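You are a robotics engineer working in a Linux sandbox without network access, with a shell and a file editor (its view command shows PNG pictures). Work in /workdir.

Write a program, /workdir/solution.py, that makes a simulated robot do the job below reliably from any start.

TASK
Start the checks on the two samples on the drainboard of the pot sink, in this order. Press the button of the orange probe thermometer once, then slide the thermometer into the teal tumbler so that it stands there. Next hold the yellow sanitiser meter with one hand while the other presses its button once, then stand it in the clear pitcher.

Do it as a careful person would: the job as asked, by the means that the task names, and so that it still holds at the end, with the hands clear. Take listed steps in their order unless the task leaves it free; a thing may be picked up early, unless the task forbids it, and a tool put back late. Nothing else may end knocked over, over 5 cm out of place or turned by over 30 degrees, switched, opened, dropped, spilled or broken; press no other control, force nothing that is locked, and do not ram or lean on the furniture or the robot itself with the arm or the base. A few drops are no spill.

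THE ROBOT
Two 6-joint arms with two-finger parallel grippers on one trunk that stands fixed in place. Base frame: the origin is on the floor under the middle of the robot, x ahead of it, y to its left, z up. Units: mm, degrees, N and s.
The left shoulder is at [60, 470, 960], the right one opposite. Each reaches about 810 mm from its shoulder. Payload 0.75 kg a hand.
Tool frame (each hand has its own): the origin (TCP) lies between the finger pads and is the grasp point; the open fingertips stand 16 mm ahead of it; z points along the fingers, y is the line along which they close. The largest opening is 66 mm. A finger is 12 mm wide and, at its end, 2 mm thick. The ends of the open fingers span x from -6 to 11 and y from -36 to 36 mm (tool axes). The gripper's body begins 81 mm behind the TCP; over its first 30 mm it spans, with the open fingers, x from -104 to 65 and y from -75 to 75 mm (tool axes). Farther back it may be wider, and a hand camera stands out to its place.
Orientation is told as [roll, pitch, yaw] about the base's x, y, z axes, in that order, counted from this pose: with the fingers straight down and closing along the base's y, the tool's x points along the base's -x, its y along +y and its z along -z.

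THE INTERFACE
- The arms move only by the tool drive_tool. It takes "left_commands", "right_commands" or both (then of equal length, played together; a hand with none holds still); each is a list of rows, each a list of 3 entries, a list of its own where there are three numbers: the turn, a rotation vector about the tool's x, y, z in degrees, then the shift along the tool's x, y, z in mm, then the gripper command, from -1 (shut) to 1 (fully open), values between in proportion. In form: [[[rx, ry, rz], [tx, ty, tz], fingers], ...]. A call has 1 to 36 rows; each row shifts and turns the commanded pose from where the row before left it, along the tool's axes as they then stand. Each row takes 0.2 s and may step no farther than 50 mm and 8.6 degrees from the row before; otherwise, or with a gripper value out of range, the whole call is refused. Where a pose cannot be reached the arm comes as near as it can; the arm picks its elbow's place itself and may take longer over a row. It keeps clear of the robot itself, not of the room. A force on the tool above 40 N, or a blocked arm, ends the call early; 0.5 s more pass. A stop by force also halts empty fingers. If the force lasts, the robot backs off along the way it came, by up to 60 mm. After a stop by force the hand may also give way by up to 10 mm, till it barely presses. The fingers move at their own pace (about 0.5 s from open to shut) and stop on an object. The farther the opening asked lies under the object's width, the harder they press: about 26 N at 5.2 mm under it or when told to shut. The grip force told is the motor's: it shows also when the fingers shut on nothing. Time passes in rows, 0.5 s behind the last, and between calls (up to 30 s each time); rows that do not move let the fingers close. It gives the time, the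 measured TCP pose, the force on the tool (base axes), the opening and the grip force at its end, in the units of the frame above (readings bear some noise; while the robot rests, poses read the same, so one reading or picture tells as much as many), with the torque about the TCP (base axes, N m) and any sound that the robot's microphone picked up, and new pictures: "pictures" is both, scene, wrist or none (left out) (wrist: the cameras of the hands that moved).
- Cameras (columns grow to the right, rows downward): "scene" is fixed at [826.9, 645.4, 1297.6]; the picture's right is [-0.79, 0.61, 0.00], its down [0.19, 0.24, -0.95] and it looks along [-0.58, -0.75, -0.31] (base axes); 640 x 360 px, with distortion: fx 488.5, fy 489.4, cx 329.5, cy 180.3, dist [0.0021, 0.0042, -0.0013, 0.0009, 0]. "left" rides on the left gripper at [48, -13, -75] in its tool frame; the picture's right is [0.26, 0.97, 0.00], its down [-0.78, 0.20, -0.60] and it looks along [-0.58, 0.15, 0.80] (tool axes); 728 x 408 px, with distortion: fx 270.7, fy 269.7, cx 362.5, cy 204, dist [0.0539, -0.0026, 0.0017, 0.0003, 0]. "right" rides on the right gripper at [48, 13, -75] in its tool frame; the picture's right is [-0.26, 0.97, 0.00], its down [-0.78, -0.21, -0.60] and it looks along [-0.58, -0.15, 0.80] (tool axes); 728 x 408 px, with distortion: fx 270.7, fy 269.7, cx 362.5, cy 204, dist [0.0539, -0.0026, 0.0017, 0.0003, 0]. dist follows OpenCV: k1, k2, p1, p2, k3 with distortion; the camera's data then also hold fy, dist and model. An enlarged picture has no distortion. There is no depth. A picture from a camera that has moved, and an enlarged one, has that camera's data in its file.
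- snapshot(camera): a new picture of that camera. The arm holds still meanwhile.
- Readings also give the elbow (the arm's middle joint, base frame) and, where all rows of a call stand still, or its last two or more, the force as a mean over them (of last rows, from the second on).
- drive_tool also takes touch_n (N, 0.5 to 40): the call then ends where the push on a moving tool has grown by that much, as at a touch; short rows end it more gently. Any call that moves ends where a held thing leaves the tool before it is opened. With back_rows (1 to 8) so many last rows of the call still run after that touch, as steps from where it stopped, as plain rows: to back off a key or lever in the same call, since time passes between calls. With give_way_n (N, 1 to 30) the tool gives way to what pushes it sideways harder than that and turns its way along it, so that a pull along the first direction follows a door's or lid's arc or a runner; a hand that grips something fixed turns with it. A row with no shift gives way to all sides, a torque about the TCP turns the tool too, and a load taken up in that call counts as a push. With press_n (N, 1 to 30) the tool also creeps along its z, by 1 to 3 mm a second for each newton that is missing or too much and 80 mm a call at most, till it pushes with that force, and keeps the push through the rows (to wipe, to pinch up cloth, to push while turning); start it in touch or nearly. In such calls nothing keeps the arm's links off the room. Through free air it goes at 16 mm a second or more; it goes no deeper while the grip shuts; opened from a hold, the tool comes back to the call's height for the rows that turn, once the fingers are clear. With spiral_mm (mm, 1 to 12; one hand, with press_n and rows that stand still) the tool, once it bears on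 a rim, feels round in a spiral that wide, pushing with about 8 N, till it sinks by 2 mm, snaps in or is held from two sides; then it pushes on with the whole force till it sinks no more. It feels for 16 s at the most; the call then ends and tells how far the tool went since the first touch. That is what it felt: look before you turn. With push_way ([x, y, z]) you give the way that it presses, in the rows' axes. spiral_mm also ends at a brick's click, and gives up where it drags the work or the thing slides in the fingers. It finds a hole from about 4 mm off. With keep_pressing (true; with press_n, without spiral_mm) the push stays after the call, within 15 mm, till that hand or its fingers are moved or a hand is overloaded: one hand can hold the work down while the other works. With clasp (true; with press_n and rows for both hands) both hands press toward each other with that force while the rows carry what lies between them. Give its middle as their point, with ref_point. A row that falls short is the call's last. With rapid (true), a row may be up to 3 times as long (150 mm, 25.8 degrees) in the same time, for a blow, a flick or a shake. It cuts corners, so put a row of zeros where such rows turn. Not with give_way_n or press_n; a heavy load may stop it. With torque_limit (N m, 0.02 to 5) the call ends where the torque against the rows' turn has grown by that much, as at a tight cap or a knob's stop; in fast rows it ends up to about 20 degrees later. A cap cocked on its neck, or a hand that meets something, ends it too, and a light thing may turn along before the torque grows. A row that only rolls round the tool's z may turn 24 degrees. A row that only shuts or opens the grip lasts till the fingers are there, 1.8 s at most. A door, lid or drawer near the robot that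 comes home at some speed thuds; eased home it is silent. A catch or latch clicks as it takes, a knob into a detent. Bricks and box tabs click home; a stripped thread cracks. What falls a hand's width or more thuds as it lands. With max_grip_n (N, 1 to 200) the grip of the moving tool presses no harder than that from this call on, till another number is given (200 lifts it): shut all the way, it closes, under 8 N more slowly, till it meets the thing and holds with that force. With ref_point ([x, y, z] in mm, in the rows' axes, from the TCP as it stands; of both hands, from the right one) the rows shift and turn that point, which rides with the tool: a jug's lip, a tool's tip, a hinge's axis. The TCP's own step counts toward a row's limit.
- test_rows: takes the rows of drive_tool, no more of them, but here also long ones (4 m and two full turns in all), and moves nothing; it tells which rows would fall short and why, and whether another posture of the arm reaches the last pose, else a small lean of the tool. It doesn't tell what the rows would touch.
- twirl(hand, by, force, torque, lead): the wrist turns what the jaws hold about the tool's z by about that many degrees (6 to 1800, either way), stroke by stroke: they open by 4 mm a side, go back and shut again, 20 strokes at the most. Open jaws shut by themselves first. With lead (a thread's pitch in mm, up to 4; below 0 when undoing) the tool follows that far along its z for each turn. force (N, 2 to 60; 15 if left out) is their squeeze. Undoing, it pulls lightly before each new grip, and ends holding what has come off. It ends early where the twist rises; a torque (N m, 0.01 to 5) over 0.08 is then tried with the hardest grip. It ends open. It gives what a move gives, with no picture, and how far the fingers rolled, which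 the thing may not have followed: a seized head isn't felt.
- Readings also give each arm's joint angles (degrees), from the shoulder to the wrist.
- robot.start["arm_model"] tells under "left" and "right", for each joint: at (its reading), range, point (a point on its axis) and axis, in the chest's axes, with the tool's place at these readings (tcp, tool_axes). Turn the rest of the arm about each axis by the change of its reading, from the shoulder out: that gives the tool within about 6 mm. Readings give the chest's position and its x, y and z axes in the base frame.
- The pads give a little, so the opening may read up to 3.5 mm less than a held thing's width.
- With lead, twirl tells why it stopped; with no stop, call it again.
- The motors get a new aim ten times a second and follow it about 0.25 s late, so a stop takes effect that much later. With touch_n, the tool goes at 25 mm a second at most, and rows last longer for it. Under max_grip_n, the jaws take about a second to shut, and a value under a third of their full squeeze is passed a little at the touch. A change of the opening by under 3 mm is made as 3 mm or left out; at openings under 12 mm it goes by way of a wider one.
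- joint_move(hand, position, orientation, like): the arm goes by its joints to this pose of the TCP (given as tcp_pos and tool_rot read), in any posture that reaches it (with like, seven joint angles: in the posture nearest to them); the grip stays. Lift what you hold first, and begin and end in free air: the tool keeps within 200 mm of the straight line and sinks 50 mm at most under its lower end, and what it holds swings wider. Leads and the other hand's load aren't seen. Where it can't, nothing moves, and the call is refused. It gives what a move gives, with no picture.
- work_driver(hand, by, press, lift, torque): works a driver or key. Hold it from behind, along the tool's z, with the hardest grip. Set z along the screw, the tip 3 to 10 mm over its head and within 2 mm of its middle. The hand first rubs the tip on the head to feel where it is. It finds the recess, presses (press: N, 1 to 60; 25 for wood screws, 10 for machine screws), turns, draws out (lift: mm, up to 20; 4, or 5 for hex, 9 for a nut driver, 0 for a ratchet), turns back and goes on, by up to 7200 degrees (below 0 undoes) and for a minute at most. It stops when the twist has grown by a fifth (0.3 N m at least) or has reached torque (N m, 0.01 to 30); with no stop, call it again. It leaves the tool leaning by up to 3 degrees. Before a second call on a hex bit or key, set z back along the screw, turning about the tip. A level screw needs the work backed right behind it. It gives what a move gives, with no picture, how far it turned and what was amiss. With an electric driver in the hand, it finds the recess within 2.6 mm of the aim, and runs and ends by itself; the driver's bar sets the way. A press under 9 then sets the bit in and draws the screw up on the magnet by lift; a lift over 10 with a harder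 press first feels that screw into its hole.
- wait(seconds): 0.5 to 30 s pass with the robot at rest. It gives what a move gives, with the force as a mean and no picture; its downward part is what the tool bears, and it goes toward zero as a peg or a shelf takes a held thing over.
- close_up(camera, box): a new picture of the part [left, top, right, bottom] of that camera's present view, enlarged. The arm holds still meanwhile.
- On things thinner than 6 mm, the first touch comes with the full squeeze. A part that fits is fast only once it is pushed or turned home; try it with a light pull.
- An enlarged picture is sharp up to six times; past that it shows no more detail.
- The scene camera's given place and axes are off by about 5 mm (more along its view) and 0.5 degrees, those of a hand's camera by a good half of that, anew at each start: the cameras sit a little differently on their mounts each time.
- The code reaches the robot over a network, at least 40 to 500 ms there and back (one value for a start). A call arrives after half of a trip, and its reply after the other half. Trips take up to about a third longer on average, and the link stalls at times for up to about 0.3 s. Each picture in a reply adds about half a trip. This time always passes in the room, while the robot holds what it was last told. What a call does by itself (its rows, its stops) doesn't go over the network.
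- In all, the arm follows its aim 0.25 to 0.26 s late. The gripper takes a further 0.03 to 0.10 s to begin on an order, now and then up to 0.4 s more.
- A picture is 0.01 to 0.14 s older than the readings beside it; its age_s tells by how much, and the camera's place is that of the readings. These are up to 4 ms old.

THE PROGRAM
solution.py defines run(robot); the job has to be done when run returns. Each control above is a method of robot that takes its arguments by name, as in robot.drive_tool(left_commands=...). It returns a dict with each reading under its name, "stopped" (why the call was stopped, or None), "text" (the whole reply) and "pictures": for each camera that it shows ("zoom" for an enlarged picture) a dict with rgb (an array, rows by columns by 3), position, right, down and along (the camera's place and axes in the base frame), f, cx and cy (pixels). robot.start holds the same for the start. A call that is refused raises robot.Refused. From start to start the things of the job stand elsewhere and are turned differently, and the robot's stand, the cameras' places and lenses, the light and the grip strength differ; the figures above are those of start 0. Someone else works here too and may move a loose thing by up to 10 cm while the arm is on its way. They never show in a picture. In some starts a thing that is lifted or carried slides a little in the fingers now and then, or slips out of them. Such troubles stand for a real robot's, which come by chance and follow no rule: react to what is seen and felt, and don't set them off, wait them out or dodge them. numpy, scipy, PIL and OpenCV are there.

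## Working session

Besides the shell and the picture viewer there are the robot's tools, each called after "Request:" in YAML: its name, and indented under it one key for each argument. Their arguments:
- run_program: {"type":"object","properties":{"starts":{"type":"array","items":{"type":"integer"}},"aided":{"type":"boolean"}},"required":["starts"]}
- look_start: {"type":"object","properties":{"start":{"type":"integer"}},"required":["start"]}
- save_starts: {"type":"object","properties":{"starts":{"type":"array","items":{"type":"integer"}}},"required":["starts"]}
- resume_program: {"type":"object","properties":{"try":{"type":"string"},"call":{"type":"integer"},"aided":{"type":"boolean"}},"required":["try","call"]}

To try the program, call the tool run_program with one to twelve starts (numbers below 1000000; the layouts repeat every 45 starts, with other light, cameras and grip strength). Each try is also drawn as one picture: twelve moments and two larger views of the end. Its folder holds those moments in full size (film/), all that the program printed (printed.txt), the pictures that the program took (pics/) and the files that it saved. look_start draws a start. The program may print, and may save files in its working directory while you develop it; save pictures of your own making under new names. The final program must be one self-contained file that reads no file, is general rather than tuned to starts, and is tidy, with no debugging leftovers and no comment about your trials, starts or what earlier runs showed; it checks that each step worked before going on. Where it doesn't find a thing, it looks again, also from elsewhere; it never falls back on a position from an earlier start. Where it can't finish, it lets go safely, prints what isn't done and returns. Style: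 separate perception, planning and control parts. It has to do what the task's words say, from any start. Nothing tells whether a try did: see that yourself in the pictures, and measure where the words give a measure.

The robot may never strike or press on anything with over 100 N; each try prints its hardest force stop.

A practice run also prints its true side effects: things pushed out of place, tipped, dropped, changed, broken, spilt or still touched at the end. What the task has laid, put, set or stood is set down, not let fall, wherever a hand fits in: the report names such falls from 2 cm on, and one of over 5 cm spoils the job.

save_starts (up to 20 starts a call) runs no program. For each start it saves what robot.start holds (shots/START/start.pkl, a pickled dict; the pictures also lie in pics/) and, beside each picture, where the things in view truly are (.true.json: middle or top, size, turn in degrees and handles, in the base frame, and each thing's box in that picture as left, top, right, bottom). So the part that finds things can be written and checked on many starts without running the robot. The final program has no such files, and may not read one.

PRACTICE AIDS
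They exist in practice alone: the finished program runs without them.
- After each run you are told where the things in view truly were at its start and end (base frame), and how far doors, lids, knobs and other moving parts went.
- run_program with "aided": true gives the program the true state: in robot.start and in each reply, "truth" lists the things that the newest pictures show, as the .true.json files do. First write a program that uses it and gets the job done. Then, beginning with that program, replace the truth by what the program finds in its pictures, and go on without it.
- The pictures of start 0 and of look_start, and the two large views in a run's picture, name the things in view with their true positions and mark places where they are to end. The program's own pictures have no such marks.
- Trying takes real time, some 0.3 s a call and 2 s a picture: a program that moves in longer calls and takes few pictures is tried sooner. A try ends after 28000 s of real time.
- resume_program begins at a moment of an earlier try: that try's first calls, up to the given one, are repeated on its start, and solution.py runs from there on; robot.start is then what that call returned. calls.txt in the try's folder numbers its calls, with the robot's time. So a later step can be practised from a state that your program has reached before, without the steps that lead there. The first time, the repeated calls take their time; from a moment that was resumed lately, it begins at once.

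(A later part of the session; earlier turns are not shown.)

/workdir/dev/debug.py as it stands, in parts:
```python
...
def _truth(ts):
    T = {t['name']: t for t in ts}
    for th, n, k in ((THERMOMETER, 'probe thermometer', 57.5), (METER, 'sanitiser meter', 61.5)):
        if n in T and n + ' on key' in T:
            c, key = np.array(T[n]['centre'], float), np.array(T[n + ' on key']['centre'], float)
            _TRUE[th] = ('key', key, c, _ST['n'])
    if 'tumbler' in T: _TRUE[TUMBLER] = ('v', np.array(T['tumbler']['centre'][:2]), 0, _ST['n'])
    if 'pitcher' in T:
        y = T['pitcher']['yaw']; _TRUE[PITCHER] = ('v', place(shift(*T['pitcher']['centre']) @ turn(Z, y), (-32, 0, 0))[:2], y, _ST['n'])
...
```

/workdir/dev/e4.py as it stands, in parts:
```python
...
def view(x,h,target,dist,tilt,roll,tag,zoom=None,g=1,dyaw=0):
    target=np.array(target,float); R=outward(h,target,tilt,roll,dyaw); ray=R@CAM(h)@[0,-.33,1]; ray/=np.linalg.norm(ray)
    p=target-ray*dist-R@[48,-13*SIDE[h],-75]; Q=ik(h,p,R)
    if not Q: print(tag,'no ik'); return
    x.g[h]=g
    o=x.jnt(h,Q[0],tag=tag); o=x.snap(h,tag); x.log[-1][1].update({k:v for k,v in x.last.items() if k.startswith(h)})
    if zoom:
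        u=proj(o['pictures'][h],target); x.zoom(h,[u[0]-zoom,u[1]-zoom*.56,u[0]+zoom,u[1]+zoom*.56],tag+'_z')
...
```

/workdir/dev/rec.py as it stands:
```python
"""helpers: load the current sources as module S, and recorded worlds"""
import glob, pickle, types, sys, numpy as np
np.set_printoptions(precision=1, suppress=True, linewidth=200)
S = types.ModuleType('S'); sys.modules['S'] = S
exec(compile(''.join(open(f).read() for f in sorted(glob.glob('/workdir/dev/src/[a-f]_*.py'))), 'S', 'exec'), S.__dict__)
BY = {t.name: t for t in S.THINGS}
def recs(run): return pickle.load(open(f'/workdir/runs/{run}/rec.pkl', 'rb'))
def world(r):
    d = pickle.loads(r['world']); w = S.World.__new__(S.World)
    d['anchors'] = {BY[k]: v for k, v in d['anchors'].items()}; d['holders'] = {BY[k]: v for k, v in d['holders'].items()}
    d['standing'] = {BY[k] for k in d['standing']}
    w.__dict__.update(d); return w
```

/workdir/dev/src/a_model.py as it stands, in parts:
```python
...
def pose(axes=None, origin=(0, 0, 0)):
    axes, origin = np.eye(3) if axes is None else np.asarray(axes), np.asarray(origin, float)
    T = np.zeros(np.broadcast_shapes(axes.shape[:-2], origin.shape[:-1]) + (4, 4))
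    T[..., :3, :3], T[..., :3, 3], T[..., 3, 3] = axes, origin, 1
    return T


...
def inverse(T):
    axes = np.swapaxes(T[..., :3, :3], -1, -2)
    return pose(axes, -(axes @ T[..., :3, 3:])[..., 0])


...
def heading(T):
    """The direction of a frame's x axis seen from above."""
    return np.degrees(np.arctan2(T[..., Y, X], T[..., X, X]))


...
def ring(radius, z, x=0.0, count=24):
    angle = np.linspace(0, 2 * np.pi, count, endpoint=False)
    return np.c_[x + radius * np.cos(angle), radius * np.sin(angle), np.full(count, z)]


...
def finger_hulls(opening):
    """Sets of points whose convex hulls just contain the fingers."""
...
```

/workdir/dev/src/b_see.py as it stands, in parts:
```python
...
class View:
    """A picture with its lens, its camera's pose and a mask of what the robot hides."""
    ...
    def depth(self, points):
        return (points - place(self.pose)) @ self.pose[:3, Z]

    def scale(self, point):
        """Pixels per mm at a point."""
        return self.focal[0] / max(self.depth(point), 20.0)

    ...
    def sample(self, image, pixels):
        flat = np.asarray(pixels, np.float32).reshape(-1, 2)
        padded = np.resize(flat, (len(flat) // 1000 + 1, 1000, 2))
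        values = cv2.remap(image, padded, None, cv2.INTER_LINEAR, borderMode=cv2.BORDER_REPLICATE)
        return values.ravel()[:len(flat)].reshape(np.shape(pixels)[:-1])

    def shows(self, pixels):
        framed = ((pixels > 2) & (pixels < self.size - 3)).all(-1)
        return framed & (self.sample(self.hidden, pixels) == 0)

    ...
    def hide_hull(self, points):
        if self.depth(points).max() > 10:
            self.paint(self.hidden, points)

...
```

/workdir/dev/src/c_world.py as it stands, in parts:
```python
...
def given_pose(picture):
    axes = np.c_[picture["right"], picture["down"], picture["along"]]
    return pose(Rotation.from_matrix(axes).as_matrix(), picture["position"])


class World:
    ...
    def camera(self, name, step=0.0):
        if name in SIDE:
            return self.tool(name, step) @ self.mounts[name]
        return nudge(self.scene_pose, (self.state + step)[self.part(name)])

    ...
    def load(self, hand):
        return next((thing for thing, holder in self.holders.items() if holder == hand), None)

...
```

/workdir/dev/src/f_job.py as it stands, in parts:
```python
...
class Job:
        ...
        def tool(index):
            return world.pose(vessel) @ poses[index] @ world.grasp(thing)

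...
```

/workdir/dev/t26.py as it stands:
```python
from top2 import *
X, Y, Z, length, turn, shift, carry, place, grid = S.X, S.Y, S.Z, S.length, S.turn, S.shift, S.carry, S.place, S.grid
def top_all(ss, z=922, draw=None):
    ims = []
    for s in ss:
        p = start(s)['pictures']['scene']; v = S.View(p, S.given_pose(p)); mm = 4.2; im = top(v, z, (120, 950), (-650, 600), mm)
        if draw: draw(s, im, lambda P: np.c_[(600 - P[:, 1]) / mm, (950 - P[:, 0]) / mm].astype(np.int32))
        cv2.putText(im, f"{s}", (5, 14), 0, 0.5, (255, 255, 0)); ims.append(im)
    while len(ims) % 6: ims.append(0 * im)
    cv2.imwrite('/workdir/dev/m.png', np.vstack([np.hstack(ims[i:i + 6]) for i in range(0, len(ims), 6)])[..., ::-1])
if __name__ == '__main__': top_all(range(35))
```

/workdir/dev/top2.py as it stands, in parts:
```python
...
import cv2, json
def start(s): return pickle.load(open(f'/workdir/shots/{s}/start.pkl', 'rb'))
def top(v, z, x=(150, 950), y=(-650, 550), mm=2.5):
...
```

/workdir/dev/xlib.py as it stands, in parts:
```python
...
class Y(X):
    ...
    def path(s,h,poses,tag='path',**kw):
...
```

```bash
cd /workdir/dev && cat >> rec.py <<'EOF'
import json
def start(s): return pickle.load(open(f'/workdir/shots/{s}/start.pkl', 'rb'))
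def truth_poses(ts):
    T = {t['name']: t for t in ts}; o = {}
    for th, n, k in ((S.THERMOMETER, 'probe thermometer', 57.5), (S.METER, 'sanitiser meter', 61.5)):
        if n in T and n + ' on key' in T:
            d = np.subtract(T[n + ' on key']['centre'], T[n]['centre']); o[th] = S.shift(*T[n]['centre']) @ S.turn(2, np.degrees(np.arctan2(d[1], d[0]))) @ S.shift(k)
    if 'tumbler' in T: o[S.TUMBLER] = S.shift(*T['tumbler']['centre'][:2], S.BOARD_Z)
    if 'pitcher' in T: o[S.PITCHER] = S.shift(*T['pitcher']['centre'][:2], S.BOARD_Z) @ S.turn(2, T['pitcher']['yaw']) @ S.shift(-32)
    return o
def start_truth(s):
    o = truth_poses(sum((json.load(open(f'/workdir/shots/{s}/pics/000_{c}.true.json'))['things'] for c in ('scene', 'left', 'right')), []))
    o.setdefault(S.PITCHER, S.shift(380, -130, S.BOARD_Z)); return o
EOF
cat > t27.py <<'EOF'
from t26 import *
import os, time
BOARD_WIDTH, RIM_RADIUS, RIM_Z = 600., 20., 922.
def falls(view, points, across):
    """lightness fall across a line, per point"""
    pixels = view.pixels(points); normal = view.pixels(points + across) - pixels
    normal *= (np.maximum(1.5, 3 * length(normal)) / (length(normal) + 1e-6))[..., None]
    return (view.sample(view.lightness, pixels - normal) - view.sample(view.lightness, pixels + normal)), view.shows(pixels) & (view.depth(points) > 50)
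def line(view, T, radius, span=280):
    """T: frames with x along the line, y outward"""
    points = carry(T, np.outer(np.linspace(-span, span, 40), (1, 0, 0)))
    across = np.cross(points - place(view.pose), T[..., None, :3, X]); across /= length(across)[..., None]
    across *= np.sign((across * T[..., None, :3, Y]).sum(-1))[..., None]
    f, ok = falls(view, points + radius * across, across)
    return (np.tanh(f / 0.15) * ok).mean(-1)
def views_of(s):
    run = [d for d in sorted(glob.glob(f'/workdir/runs/01[02]_start{s}'))]
    if run:
        R = recs(os.path.basename(run[0])); n = [r['n'] for r in R if r['cam'] == 'right'][0]; w = world([r for r in R if r['n'] > n][0])
        pics = {c: [r['pic'] for r in R if r['cam'] == c and r['n'] in (n - 1, n, n + 1)][0] for c in ('scene', 'left', 'right')}
        vs = [S.View(p, w.camera(c)) for c, p in pics.items()]
        for v, c in zip(vs[1:], ('left', 'right')):
            for h in S.finger_hulls(66): v.hide_hull(carry(w.tool(c), h))
        return vs, {t: w.pose(t) for t in w.anchors}
    p = start(s)['pictures']['scene']; return [S.View(p, S.given_pose(p))], start_truth(s)
def foot(P):
    return np.concatenate([carry(T, S.ring(t.coloured[0][0], 0, count=8) if isinstance(t, S.Vessel) else [(t.tip_x, 0, 0), (60, 19, 0), (60, -19, 0)]) for t, T in P.items()])
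if __name__ == '__main__':
    F, L = [], []
    for s in range(35):
        vs, P = views_of(s); fp = foot(P); yaw = 45 if s == 3 else 0; R = turn(Z, yaw); loc = carry(S.inverse(R), fp); c = loc.mean(0)
        a = np.arange(loc[:, 0].min() - 250, loc[:, 0].min() + 60, 2.); b = np.arange(loc[:, 1].max() - 60, loc[:, 1].max() + 250, 2.)
        Tf = lambda z, d=0: R @ shift(a + d, c[1], z) @ turn(Z, 90); Tl = lambda z, d=0: R @ shift(c[0] + 80, b + d, z)
        fo = sum(line(v, Tf(RIM_Z), RIM_RADIUS) for v in vs); lo = sum(line(v, Tl(RIM_Z), RIM_RADIUS) for v in vs); se = sum(abs(line(v, Tl(893, -600), 0, 200)) for v in vs)
        i, j, k = fo.argmax(), lo.argmax(), se.argmax()
        print(s, len(vs), f'front {a[i]:.0f} ({fo[i]:.2f}) gap {loc[:,0].min() - a[i]:.0f} | left {b[j]:.0f} ({lo[j]:.2f}) sink {b[k]:.0f} ({se[k]:.2f}) gap {b[k] - loc[:,1].max():.0f} {loc[:,1].min() - b[k] + 600:.0f}', [f"{a[line(v, Tf(RIM_Z), RIM_RADIUS).argmax()]:.0f}" for v in vs])
EOF
python3 t27.py
```

```text
0 3 front 258 (1.02) gap 36 | left 288 (1.08) sink 282 (1.55) gap 48 24 ['254', '256', '262']
1 1 front 298 (0.95) gap 66 | left 372 (0.39) sink 384 (0.69) gap 24 45 ['298']
2 3 front 254 (1.85) gap 58 | left 200 (1.69) sink 206 (1.64) gap 80 22 ['250', '256', '254']
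3 3 front 263 (2.19) gap 22 | left -2 (0.90) sink -10 (1.42) gap 102 25 ['259', '263', '267']
4 3 front 259 (1.70) gap 14 | left 398 (0.98) sink 390 (1.99) gap 112 18 ['255', '259', '259']
5 3 front 309 (1.72) gap 40 | left 338 (1.15) sink 328 (1.70) gap 14 51 ['303', '309', '313']
6 3 front 260 (1.71) gap 22 | left 396 (0.65) sink 384 (2.04) gap 36 83 ['254', '258', '260']
7 3 front 261 (1.75) gap 70 | left 294 (1.96) sink 292 (1.52) gap 74 32 ['253', '263', '261']
8 3 front 260 (1.78) gap 70 | left 394 (1.01) sink 386 (1.45) gap 26 44 ['256', '258', '260']
9 3 front 257 (1.92) gap 38 | left 182 (1.25) sink 190 (1.60) gap 62 54 ['253', '257', '263']
10 3 front 361 (1.93) gap 54 | left 282 (2.05) sink 274 (1.78) gap 24 38 ['361', '361', '363']
11 3 front 257 (1.61) gap 68 | left 292 (1.21) sink 290 (1.81) gap 32 35 ['255', '257', '259']
12 3 front 262 (1.70) gap 24 | left 293 (1.68) sink 293 (1.06) gap 32 76 ['258', '264', '270']
13 3 front 260 (1.70) gap 122 | left 284 (1.23) sink 278 (1.96) gap 26 54 ['256', '262', '260']
14 3 front 263 (1.62) gap 44 | left 195 (1.94) sink 187 (1.69) gap 18 52 ['263', '263', '271']
15 3 front 258 (1.47) gap 20 | left 397 (1.59) sink 385 (1.58) gap 158 13 ['250', '258', '258']
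16 3 front 313 (1.90) gap 30 | left 344 (1.62) sink 336 (1.84) gap 32 15 ['313', '315', '313']
17 3 front 265 (0.86) gap 40 | left 325 (0.81) sink 325 (1.70) gap 6 31 ['261', '267', '275']
18 3 front 315 (1.60) gap 18 | left 449 (1.43) sink 435 (1.89) gap 120 91 ['313', '317', '315']
19 1 front 286 (0.84) gap 108 | left 332 (0.42) sink 334 (0.79) gap 58 48 ['286']
20 1 front 316 (1.00) gap 20 | left 328 (0.34) sink 352 (0.59) gap 44 12 ['316']
21 1 front 239 (0.88) gap 90 | left 170 (0.57) sink 184 (0.77) gap 10 36 ['239']
22 1 front 314 (0.89) gap 52 | left 318 (0.46) sink 334 (0.70) gap 30 99 ['314']
23 1 front 262 (0.85) gap 18 | left 218 (0.11) sink 334 (0.62) gap 158 64 ['262']
24 1 front 256 (0.98) gap 32 | left 328 (0.74) sink 306 (0.55) gap 38 -2 ['256']
25 1 front 358 (0.66) gap -26 | left 348 (0.69) sink 340 (0.78) gap 72 80 ['358']
26 1 front 357 (0.79) gap -28 | left 374 (0.26) sink 372 (0.50) gap 0 48 ['357']
27 1 front 269 (1.00) gap 60 | left 180 (0.47) sink 206 (0.68) gap 44 -12 ['269']
28 1 front 211 (0.90) gap 152 | left 298 (0.75) sink 294 (0.47) gap 54 82 ['211']
29 1 front 249 (0.95) gap 24 | left 251 (0.35) sink 287 (0.78) gap 78 39 ['249']
30 1 front 273 (1.00) gap 12 | left 274 (0.25) sink 308 (0.63) gap 96 -14 ['273']
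31 1 front 254 (1.00) gap 32 | left 368 (0.24) sink 374 (0.83) gap 104 45 ['254']
32 1 front 238 (1.00) gap 102 | left 374 (0.43) sink 392 (0.58) gap 28 23 ['238']
33 1 front 254 (0.82) gap 34 | left 274 (0.47) sink 284 (0.78) gap 34 83 ['254']
34 1 front 242 (0.98) gap 36 | left 380 (0.83) sink 378 (0.68) gap 88 30 ['242']
```

```bash
cd /workdir/dev && cat > t28.py <<'EOF'
from t27 import *
rs, zs = (10, 13, 16, 19, 22), (908, 914, 920, 926, 932); tot = np.zeros((5, 5)); dl = []
for s in (2, 7, 9, 10, 12, 14, 15, 16, 11, 13):
    R = recs(os.path.basename(glob.glob(f'/workdir/runs/01[02]_start{s}')[0])); seen = {r['n']: r for r in R if r['n'] > 13 and np.allclose(r['aim'], np.eye(4))}
    sc = [r for r in seen.values() if r['cam'] == 'scene'][:3]; vs = []
    for r in sc + [r for r in seen.values() if r['cam'] != 'scene']:
        w = world(r); v = S.View(r['pic'], w.camera(r['cam'])); vs.append(v)
        if r['cam'] != 'scene':
            for h in S.finger_hulls(w.openings[r['cam']]): v.hide_hull(carry(w.tool(r['cam']), h))
    a = np.arange(230, 390, 1.); b = np.arange(170, 460, 1.)
    se = sum(abs(line(v, shift(560, b - 600, 893), 0, 200)) for v in vs); d = np.zeros((5, 5))
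    for i, r in enumerate(rs):
        for j, z in enumerate(zs):
            fo = sum(line(v, shift(a, 0, z) @ turn(Z, 90), r) for v in vs); lo = sum(line(v, shift(560, b, z), r) for v in vs)
            tot[i, j] += fo.max() + lo.max(); d[i, j] = b[lo.argmax()] - b[se.argmax()] + 600
    dl.append(d)
print(tot); print(np.median(dl, 0)); print(np.std(dl, 0))
EOF
python3 t28.py
```

```text
[[57.5 67.6 79.5 91.2 95.9]
 [58.3 72.4 83.1 94.3 93.3]
 [65.  75.8 86.2 95.2 88.8]
 [68.9 79.7 89.  94.4 82.9]
 [72.1 82.3 91.2 91.  78.1]]
[[563.  554.5 620.5 615.  612. ]
 [563.  614.  617.  611.  608.5]
 [584.5 617.  613.  606.  603. ]
 [584.  613.  607.  603.5 599. ]
 [606.  609.  602.  598.  595. ]]
[[54.6 63.8 52.7 54.8 55.2]
 [59.4 58.6 53.2 54.8 55.3]
 [63.4 55.8 53.7 54.4 55.7]
 [62.9 56.2 54.5 54.7 55.8]
 [57.5 56.1 54.4 54.6 56.2]]
```

```bash
cd /workdir/dev && cat > t29.py <<'EOF'
from t27 import *
def pitcher_views(s):
    R = recs(os.path.basename(glob.glob(f'/workdir/runs/01[02]_start{s}')[0])); out = []
    for i, r in enumerate(R):
        if r['thing'] == 'pitcher' and r['found'] and r['n'] <= 12 and r['n'] > 6:
            w = world(R[i + 1]); v = S.View(r['pic'], w.camera(r['cam']) @ r['aim'])
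            if r['cam'] != 'scene':
                for h in S.finger_hulls(66): v.hide_hull(carry(w.tool(r['cam']), h))
            out.append((r['cam'], v, w.pose(S.PITCHER)))
    return out, S.heading(start_truth(s)[S.PITCHER])
if __name__ == '__main__':
    rows = []
    for s in map(int, sys.argv[1:]):
        vs, yaw = pitcher_views(s); ims = []
        for cam, v, T in vs[-3:]:
            c = v.pixels(place(T, (0, 0, 85))); h = 135 * v.scale(place(T, (0, 0, 85))); k = 260 / h
            A = np.array([[k, 0, 260 - k * c[0]], [0, k, 200 - k * c[1]]]); im = cv2.warpAffine(v.rgb, A, (520, 400), flags=cv2.INTER_CUBIC)
            for P in (carry(T @ turn(Z, yaw), S.HANDLE), carry(T, S.ring(64, 167)), carry(T, S.ring(51, 4))):
                for p in v.pixels(P): cv2.circle(im, tuple((A @ np.r_[p, 1]).astype(int).tolist()), 2, (255, 0, 0), -1)
            cv2.putText(im, f'{s} {cam} {yaw:.0f}', (5, 20), 0, 0.6, (0, 0, 255)); ims.append(im)
        rows.append(np.hstack(ims + [0 * im] * (3 - len(ims))))
    cv2.imwrite('m.png', np.vstack(rows)[..., ::-1])
EOF
python3 t29.py 4 13 17 && echo ok
```

```text
ok
```

View /workdir/dev/m.png

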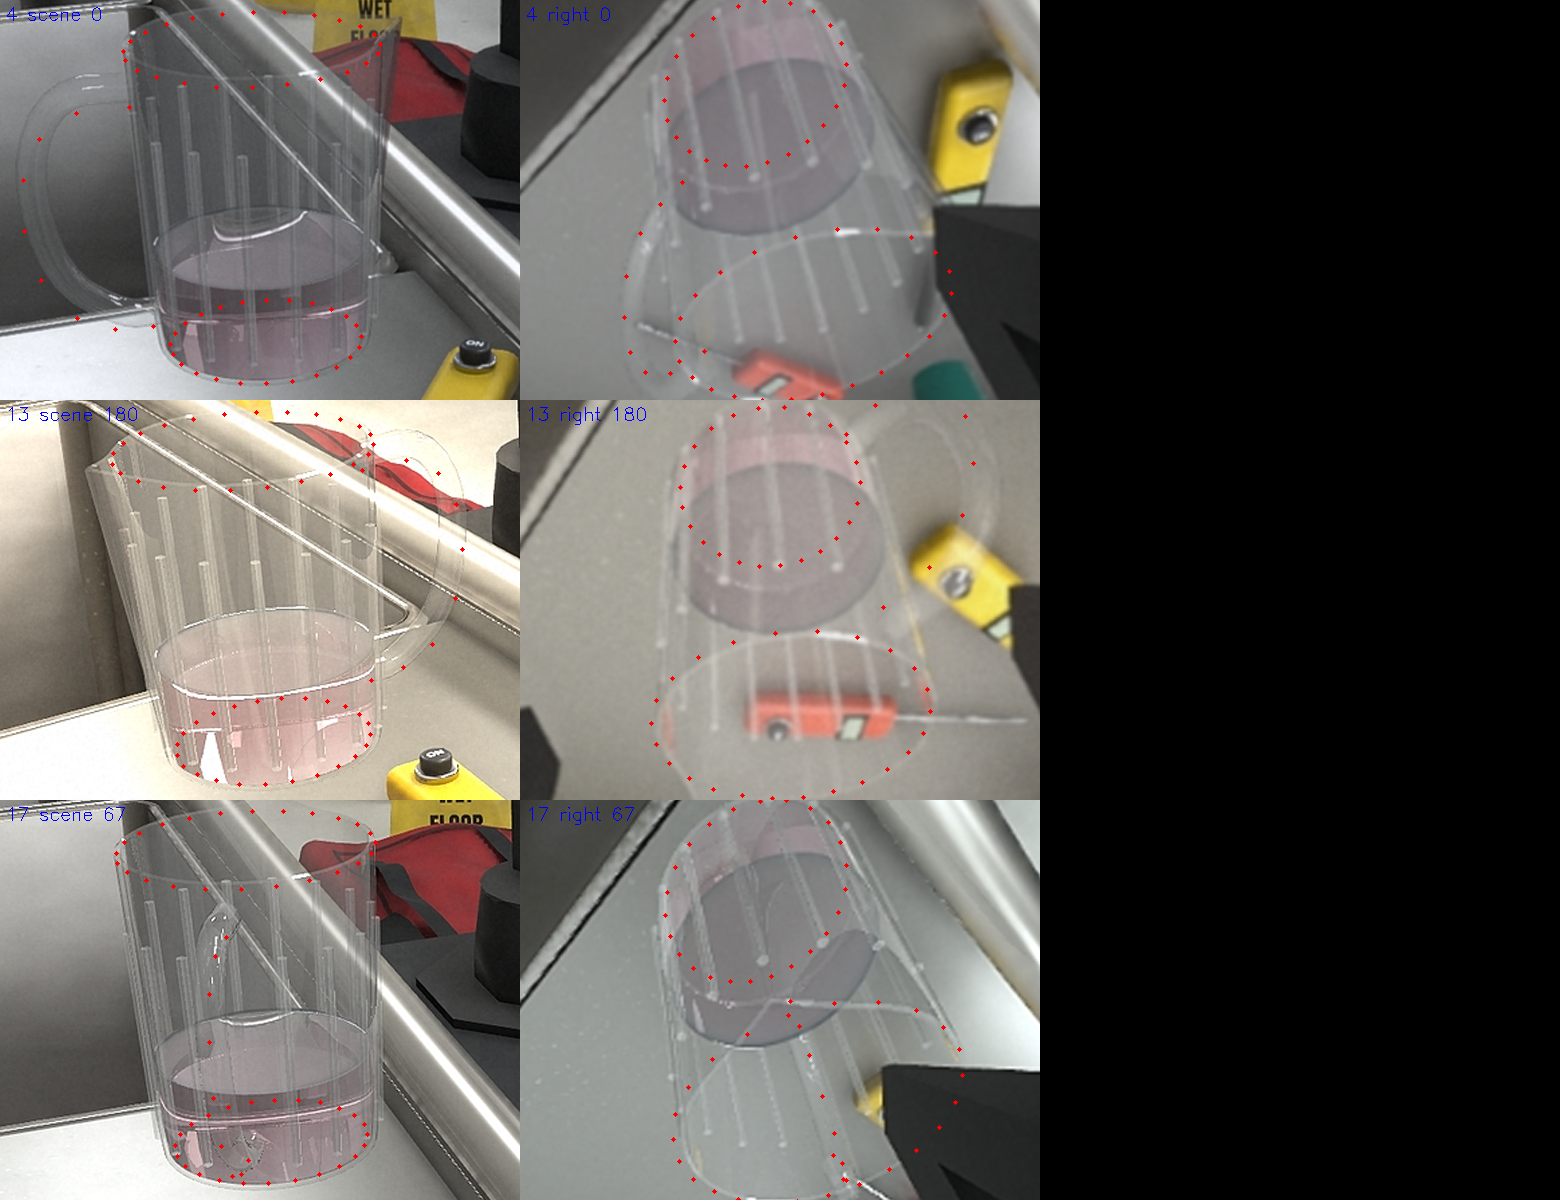

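```bash
cd /workdir; ls; ls dev dev/src runs | head -120; wc -l dev/src/*; cat dev/build.sh; cat dev/src/a_model.py
```

```text
__pycache__
dev
pics
runs
shots
solution.py
start0
dev:
D.pkl
build.sh
debug.py
e1.py
e2.py
e3.py
e4.py
log.sh
m.png
m0.png
m2.png
mont.py
moves.py
rec.py
scenes0.png
scenes1.png
scenes2.png
show.py
src
summ.py
t1.py
t10.py
t11.py
t12.py
t13.py
t14.py
t15.py
t2.py
t20.py
t21.py
t22.py
t23.py
t24.py
t25.py
t26.py
t27.py
t28.py
t29.py
t3.py
t4.py
t5.py
t6.py
t7.py
t8.py
t9.py
top.py
top2.py
v1.py
x1.py
x2.py
xlib.py

dev/src:
a_model.py
b_see.py
c_world.py
d_plan.py
e_ctl.py
f_job.py

runs:
003_start4
004_start4
005_start10
006_start10
007_start10
008_start1
009_start1
010_start0
010_start2
010_start3
010_start4
010_start5
010_start6
011_start3
012_start10
012_start11
012_start12
012_start13
012_start14
012_start15
012_start16
012_start17
012_start18
012_start7
012_start8
012_start9
013_start4
  274 dev/src/a_model.py
  372 dev/src/b_see.py
  234 dev/src/c_world.py
  340 dev/src/d_plan.py
   99 dev/src/e_ctl.py
  272 dev/src/f_job.py
 1591 total
#!/bin/bash
# build.sh [final]
cd /workdir
cat dev/src/[a-f]_*.py > solution.py
[ "$1" = final ] || cat dev/debug.py >> solution.py
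[ -n "$2" ] && cat $2 >> solution.py
python3 -m py_compile solution.py && wc -l solution.py
"""Start the checks on the two samples on the drainboard.

The thermometer's button is pressed and the thermometer is stood in the tumbler. Then one hand
holds the meter up while the other presses its button, and the meter is stood in the pitcher.

Parts: models, perception, planning, control, job. Units are mm and degrees. A pose is a 4 x 4
matrix in the base frame; most geometric functions also take stacks of poses.
"""
from copy import deepcopy
from dataclasses import dataclass
from functools import cached_property
from itertools import product

import cv2
import numpy as np
from scipy.sparse.csgraph import dijkstra
from scipy.spatial import ConvexHull
from scipy.spatial.distance import cdist
from scipy.spatial.transform import Rotation

# ======================================================================================
# Models: geometry, the robot and the things
# ======================================================================================

X, Y, Z = 0, 1, 2
UP = np.array([0.0, 0.0, 1.0])


def pose(axes=None, origin=(0, 0, 0)):
    axes, origin = np.eye(3) if axes is None else np.asarray(axes), np.asarray(origin, float)
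    T = np.zeros(np.broadcast_shapes(axes.shape[:-2], origin.shape[:-1]) + (4, 4))
    T[..., :3, :3], T[..., :3, 3], T[..., 3, 3] = axes, origin, 1
    return T


def shift(x=0, y=0, z=0):
    return pose(origin=np.stack(np.broadcast_arrays(x, y, z), -1))


def turn(axis, degrees):
    angle = np.radians(degrees)
    i, j = (axis + 1) % 3, (axis + 2) % 3
    T = np.tile(np.eye(4), np.shape(angle) + (1, 1))
    T[..., i, i] = T[..., j, j] = np.cos(angle)
    T[..., j, i], T[..., i, j] = np.sin(angle), -np.sin(angle)
    return T


def inverse(T):
    axes = np.swapaxes(T[..., :3, :3], -1, -2)
    return pose(axes, -(axes @ T[..., :3, 3:])[..., 0])


def carry(T, points):
    """Points given in the frame T, in the frame that T is given in."""
    return np.asarray(points, float) @ np.swapaxes(T[..., :3, :3], -1, -2) + T[..., None, :3, 3]


def place(T, point=(0, 0, 0)):
    return carry(T, [point])[..., 0, :]


def nudge(T, step):
    """T shifted by step[:3] and turned by the rotation vector step[3:], in its own axes."""
    return T @ pose(Rotation.from_rotvec(step[3:], degrees=True).as_matrix(), step[:3])


def offset(A, B):
    """The step that nudges A into B."""
    T = inverse(A) @ B
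    return np.r_[T[:3, 3], Rotation.from_matrix(T[:3, :3]).as_rotvec(degrees=True)]


def heading(T):
    """The direction of a frame's x axis seen from above."""
    return np.degrees(np.arctan2(T[..., Y, X], T[..., X, X]))


def length(vectors):
    return np.linalg.norm(vectors, axis=-1)


def grid(*axes):
    """Every combination of the given values, as one flat array for each axis."""
    return [a.ravel().astype(float) for a in np.meshgrid(*axes, indexing="ij")]


def ring(radius, z, x=0.0, count=24):
    angle = np.linspace(0, 2 * np.pi, count, endpoint=False)
    return np.c_[x + radius * np.cos(angle), radius * np.sin(angle), np.full(count, z)]


def jacobian(function, size, step=0.02):
    return np.stack([(function(e) - function(-e)) / (2 * step) for e in np.eye(size) * step], -1)


# --- The robot ---

SIDE = {"left": 1, "right": -1}
OTHER = {"left": "right", "right": "left"}
UPPER_ARM, FOREARM, HAND_LENGTH = (60.0, 0.0, 300.0), 300.0, 200.0
MAX_OPENING = 66.0
FINGERTIP = (3.7, 0.0, 16.0)


def shoulder(hand):
    return np.array([60.0, 470.0 * SIDE[hand], 960.0])


def arm_frames(hand, q):
    """The frames of the elbow and the tool at the joint angles q."""
    q, side = np.asarray(q, float), SIDE[hand]
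    elbow = (shift(*shoulder(hand)) @ turn(Z, -side * q[..., 0]) @ turn(Y, q[..., 1])
             @ shift(*UPPER_ARM) @ turn(Y, q[..., 2]))
    tool = (elbow @ shift(z=FOREARM) @ turn(Z, -side * q[..., 3]) @ turn(Y, q[..., 4])
            @ turn(Z, -side * q[..., 5]) @ shift(z=HAND_LENGTH))
    return elbow, tool


def tool_pose(hand, q):
    return arm_frames(hand, q)[1]


def joint_angles(hand, tool):
    """The joint angles for a tool pose, with elbow up and wrist bent down; NaN out of reach."""
    wrist = place(tool, (0, 0, -HAND_LENGTH)) - shoulder(hand)
    upper, crook = length(UPPER_ARM), np.arctan2(UPPER_ARM[X], UPPER_ARM[Z])
    cosine = (length(wrist) ** 2 - upper ** 2 - FOREARM ** 2) / (2 * upper * FOREARM)
    bend = np.arccos(np.where(abs(cosine) <= 1, cosine, np.nan))
    swing = np.arctan2(wrist[..., Y], wrist[..., X])
    lean = (np.arctan2(length(wrist[..., :2]), wrist[..., Z])
            - np.arctan2(FOREARM * np.sin(bend), upper + FOREARM * np.cos(bend)))
    M = turn(Y, -np.degrees(lean + bend)) @ turn(Z, -np.degrees(swing)) @ tool
    side = SIDE[hand]
    return np.degrees(np.stack([
        -side * swing, lean - crook, bend + crook,
        -side * np.arctan2(M[..., 1, 2], M[..., 0, 2]), np.arccos(np.clip(M[..., 2, 2], -1, 1)),
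        -side * np.arctan2(M[..., 2, 1], -M[..., 2, 0])], -1))


def camera_mount(hand):
    """A hand's camera in its tool frame, as built: axes right, down, along."""
    side = SIDE[hand]
    axes = np.array([[0.256 * side, 0.967, 0.0], [-0.776, 0.206 * side, -0.596],
                     [-0.577, 0.153 * side, 0.803]]).T
    return pose(Rotation.from_matrix(axes).as_matrix(), (48.3, -13.0 * side, -75.0))


def finger_balls(opening):
    """Balls (x, y, z, radius) that cover the fingers."""
    finger = [(3.5, 1, 12, 4), (3, 2, 4, 7), (1, 5, -8, 11), (0, 10, -24, 16), (-14, 12, -40, 14),
              (16, 12, -36, 14), (0, 12, -60, 21)]
    return np.array([(x, s * (opening / 2 + y), z, r) for s in (-1, 1) for x, y, z, r in finger])


def body_balls(hand):
    """Balls that cover the gripper's rail, its two camera housings and the wrist."""
    side = SIDE[hand]
    rail = [(x, y, -92, 20) for x in (-13, 13) for y in (-59, -30, 0, 30, 59)]
    housing = [(x, y, z, 23) for x, z in ((-94, -104), (-68, -117)) for y in (-10, 10)]
    camera = [(55, -13 * side, -86, 14), (37, -13 * side, -92, 12)]
    wrist = [(-42, 0, -120, 18), (0, 0, -125, 35), (0, 0, -162, 34), (0, 0, -200, 36)]
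    return np.array(rail + housing + camera + wrist, float)


def arm_balls(hand, q, opening):
    """Centres and radii of balls that cover the whole arm: fingers, gripper, links."""
    elbow, tool = arm_frames(hand, q)
    gripper = np.r_[finger_balls(opening), body_balls(hand)]
    forearm = carry(elbow, [(0, 0, z) for z in range(0, 261, 43)])
    base = shoulder(hand)
    upper = base + (place(elbow) - base)[..., None, :] * np.linspace(0.1, 0.85, UPPER_ARM_BALL_COUNT)[:, None]
    centres = np.concatenate([carry(tool, gripper[:, :3]), forearm, upper], -2)
    return centres, np.r_[gripper[:, 3], [36] * 7, [48] * UPPER_ARM_BALL_COUNT]


FINGER_BALL_COUNT, UPPER_ARM_BALL_COUNT = len(finger_balls(0)), 5


def finger_hulls(opening):
    """Sets of points whose convex hulls just contain the fingers."""
    blade = [(16.5, -2.5, 10, 1.5), (-21, -18, 16, 17)]
    root = [(-20, -18, 16, 17), (-29, -24, 28, 22), (-72, -28, 24, 26)]
    return [np.array([(x, s * (opening / 2 + y), z) for z, low, high, outer in sections
                      for x in (low, high) for y in (-0.5, outer)])
            for s in (-1, 1) for sections in (blade, root)]


def finger_outlines(hand):
    """The outlines of the open fingertips as the hand's camera sees them, in the tool frame."""
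    near = [(11.9, -49.1, -8), (9.0, -33.3, 16), (-1.4, -33.2, 16), (-14.4, -36.9, -16)]
    far = [(-14.5, 36.5, -20), (-1.5, 32.8, 16), (8.7, 32.8, 16), (13.3, 44.8, -8)]
    return (np.array([near, far]) * (1, SIDE[hand], 1))[:, ::SIDE[hand]]


# --- The things ---

BOARD_Z = 893.0

# An instrument's frame lies in the middle of its body: x runs from the probe to the button's
# end, z out of the face with the button and the display.
BODY = np.array([60.0, 19.0, 11.0])
KEY_TOP = (35.0, 0.0, 23.0)
DISPLAY_X = -25.0

# A vessel's frame lies in the middle of its foot, z up; the pitcher's handle is on its x.
VESSEL_FLOOR = 4.0
HANDLE = np.array([(64, 0, 143), (90, 0, 143), (109, 0, 132), (119, 0, 112), (121, 0, 85),
                   (115, 0, 57), (99, 0, 33), (80, 0, 24), (60, 0, 22)], float)
HANDLE_RADIUS = 8.5
SPOUT = (-71.0, 0.0, 168.0)


@dataclass(frozen=True)
class Shape:
    """A convex part. colour is 1 where it has the thing's colour, -1 where it is a patch
    without that colour, and 0 where it only hides other outlines."""
    points: np.ndarray
    colour: int
    samples: int


@dataclass(frozen=True)
class Instrument:
    name: str
    colour: str
    tip_x: float
    probe_radius: float

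    @cached_property
    def shapes(self):
        a, b = np.radians(grid(range(0, 91, 18), range(0, 91, 18)))
        corner = BODY - (8, 8, 8.3) + 8 * np.c_[np.cos(a) * np.cos(b), np.sin(a) * np.cos(b), np.sin(b)]
        body = np.concatenate([corner * signs for signs in product((-1, 1), repeat=3)])
        x, top = KEY_TOP[X], KEY_TOP[Z]
        bezel = np.r_[ring(10.4, 11, x), ring(10.4, 15.2, x)]
        key = np.r_[ring(7.7, 12, x), ring(7.7, top - 1.8, x), ring(6.2, top - 0.3, x)]
        display = np.c_[tuple(grid((DISPLAY_X - 10.3, DISPLAY_X + 10.3), (-17, 17), (10.5, 12.4)))]
        radius = self.probe_radius + 1
        probe = np.r_[ring(radius, -BODY[X] + 1), ring(radius, self.tip_x)][:, ::-1]
        return [Shape(body, 1, 120), Shape(bezel, -1, 30), Shape(key, -1, 24),
                Shape(display, -1, 40), Shape(probe, 0, 0)]

    @cached_property
    def balls(self):
        body = [(x, y, 0, 13) for x in (-49, -25, 0, 25, 49) for y in (-8, 8)]
        radius = self.probe_radius + 1
        probe = [(x, 0, 0, radius) for x in np.linspace(self.tip_x + radius, -70, 7)]
        return np.array(body + probe + [(KEY_TOP[X], 0, 15, 9)], float)


@dataclass(frozen=True)
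class Vessel:
    """coloured gives the coloured part's (radius, z) at both ends. rest tells how far off the
    middle an instrument is let go: at its tip, and the other way at the rim."""
    name: str
    colour: str
    radius: float
    height: float
    coloured: tuple
    rest: tuple

    @cached_property
    def shapes(self):
        return [Shape(np.concatenate([ring(r, z, count=36) for r, z in self.coloured]), 1, 100)]


THERMOMETER = Instrument("thermometer", "orange", tip_x=-175.0, probe_radius=2.0)
METER = Instrument("meter", "yellow", tip_x=-183.0, probe_radius=6.5)
TUMBLER = Vessel("tumbler", "teal", 38.0, 125.0, coloured=((28.5, 1), (38, 125)), rest=(14, 16))
PITCHER = Vessel("pitcher", "pink", 64.0, 167.0, coloured=((51, 4), (54, 54)), rest=(24, 38))
THINGS = (TUMBLER, THERMOMETER, METER, PITCHER)
```

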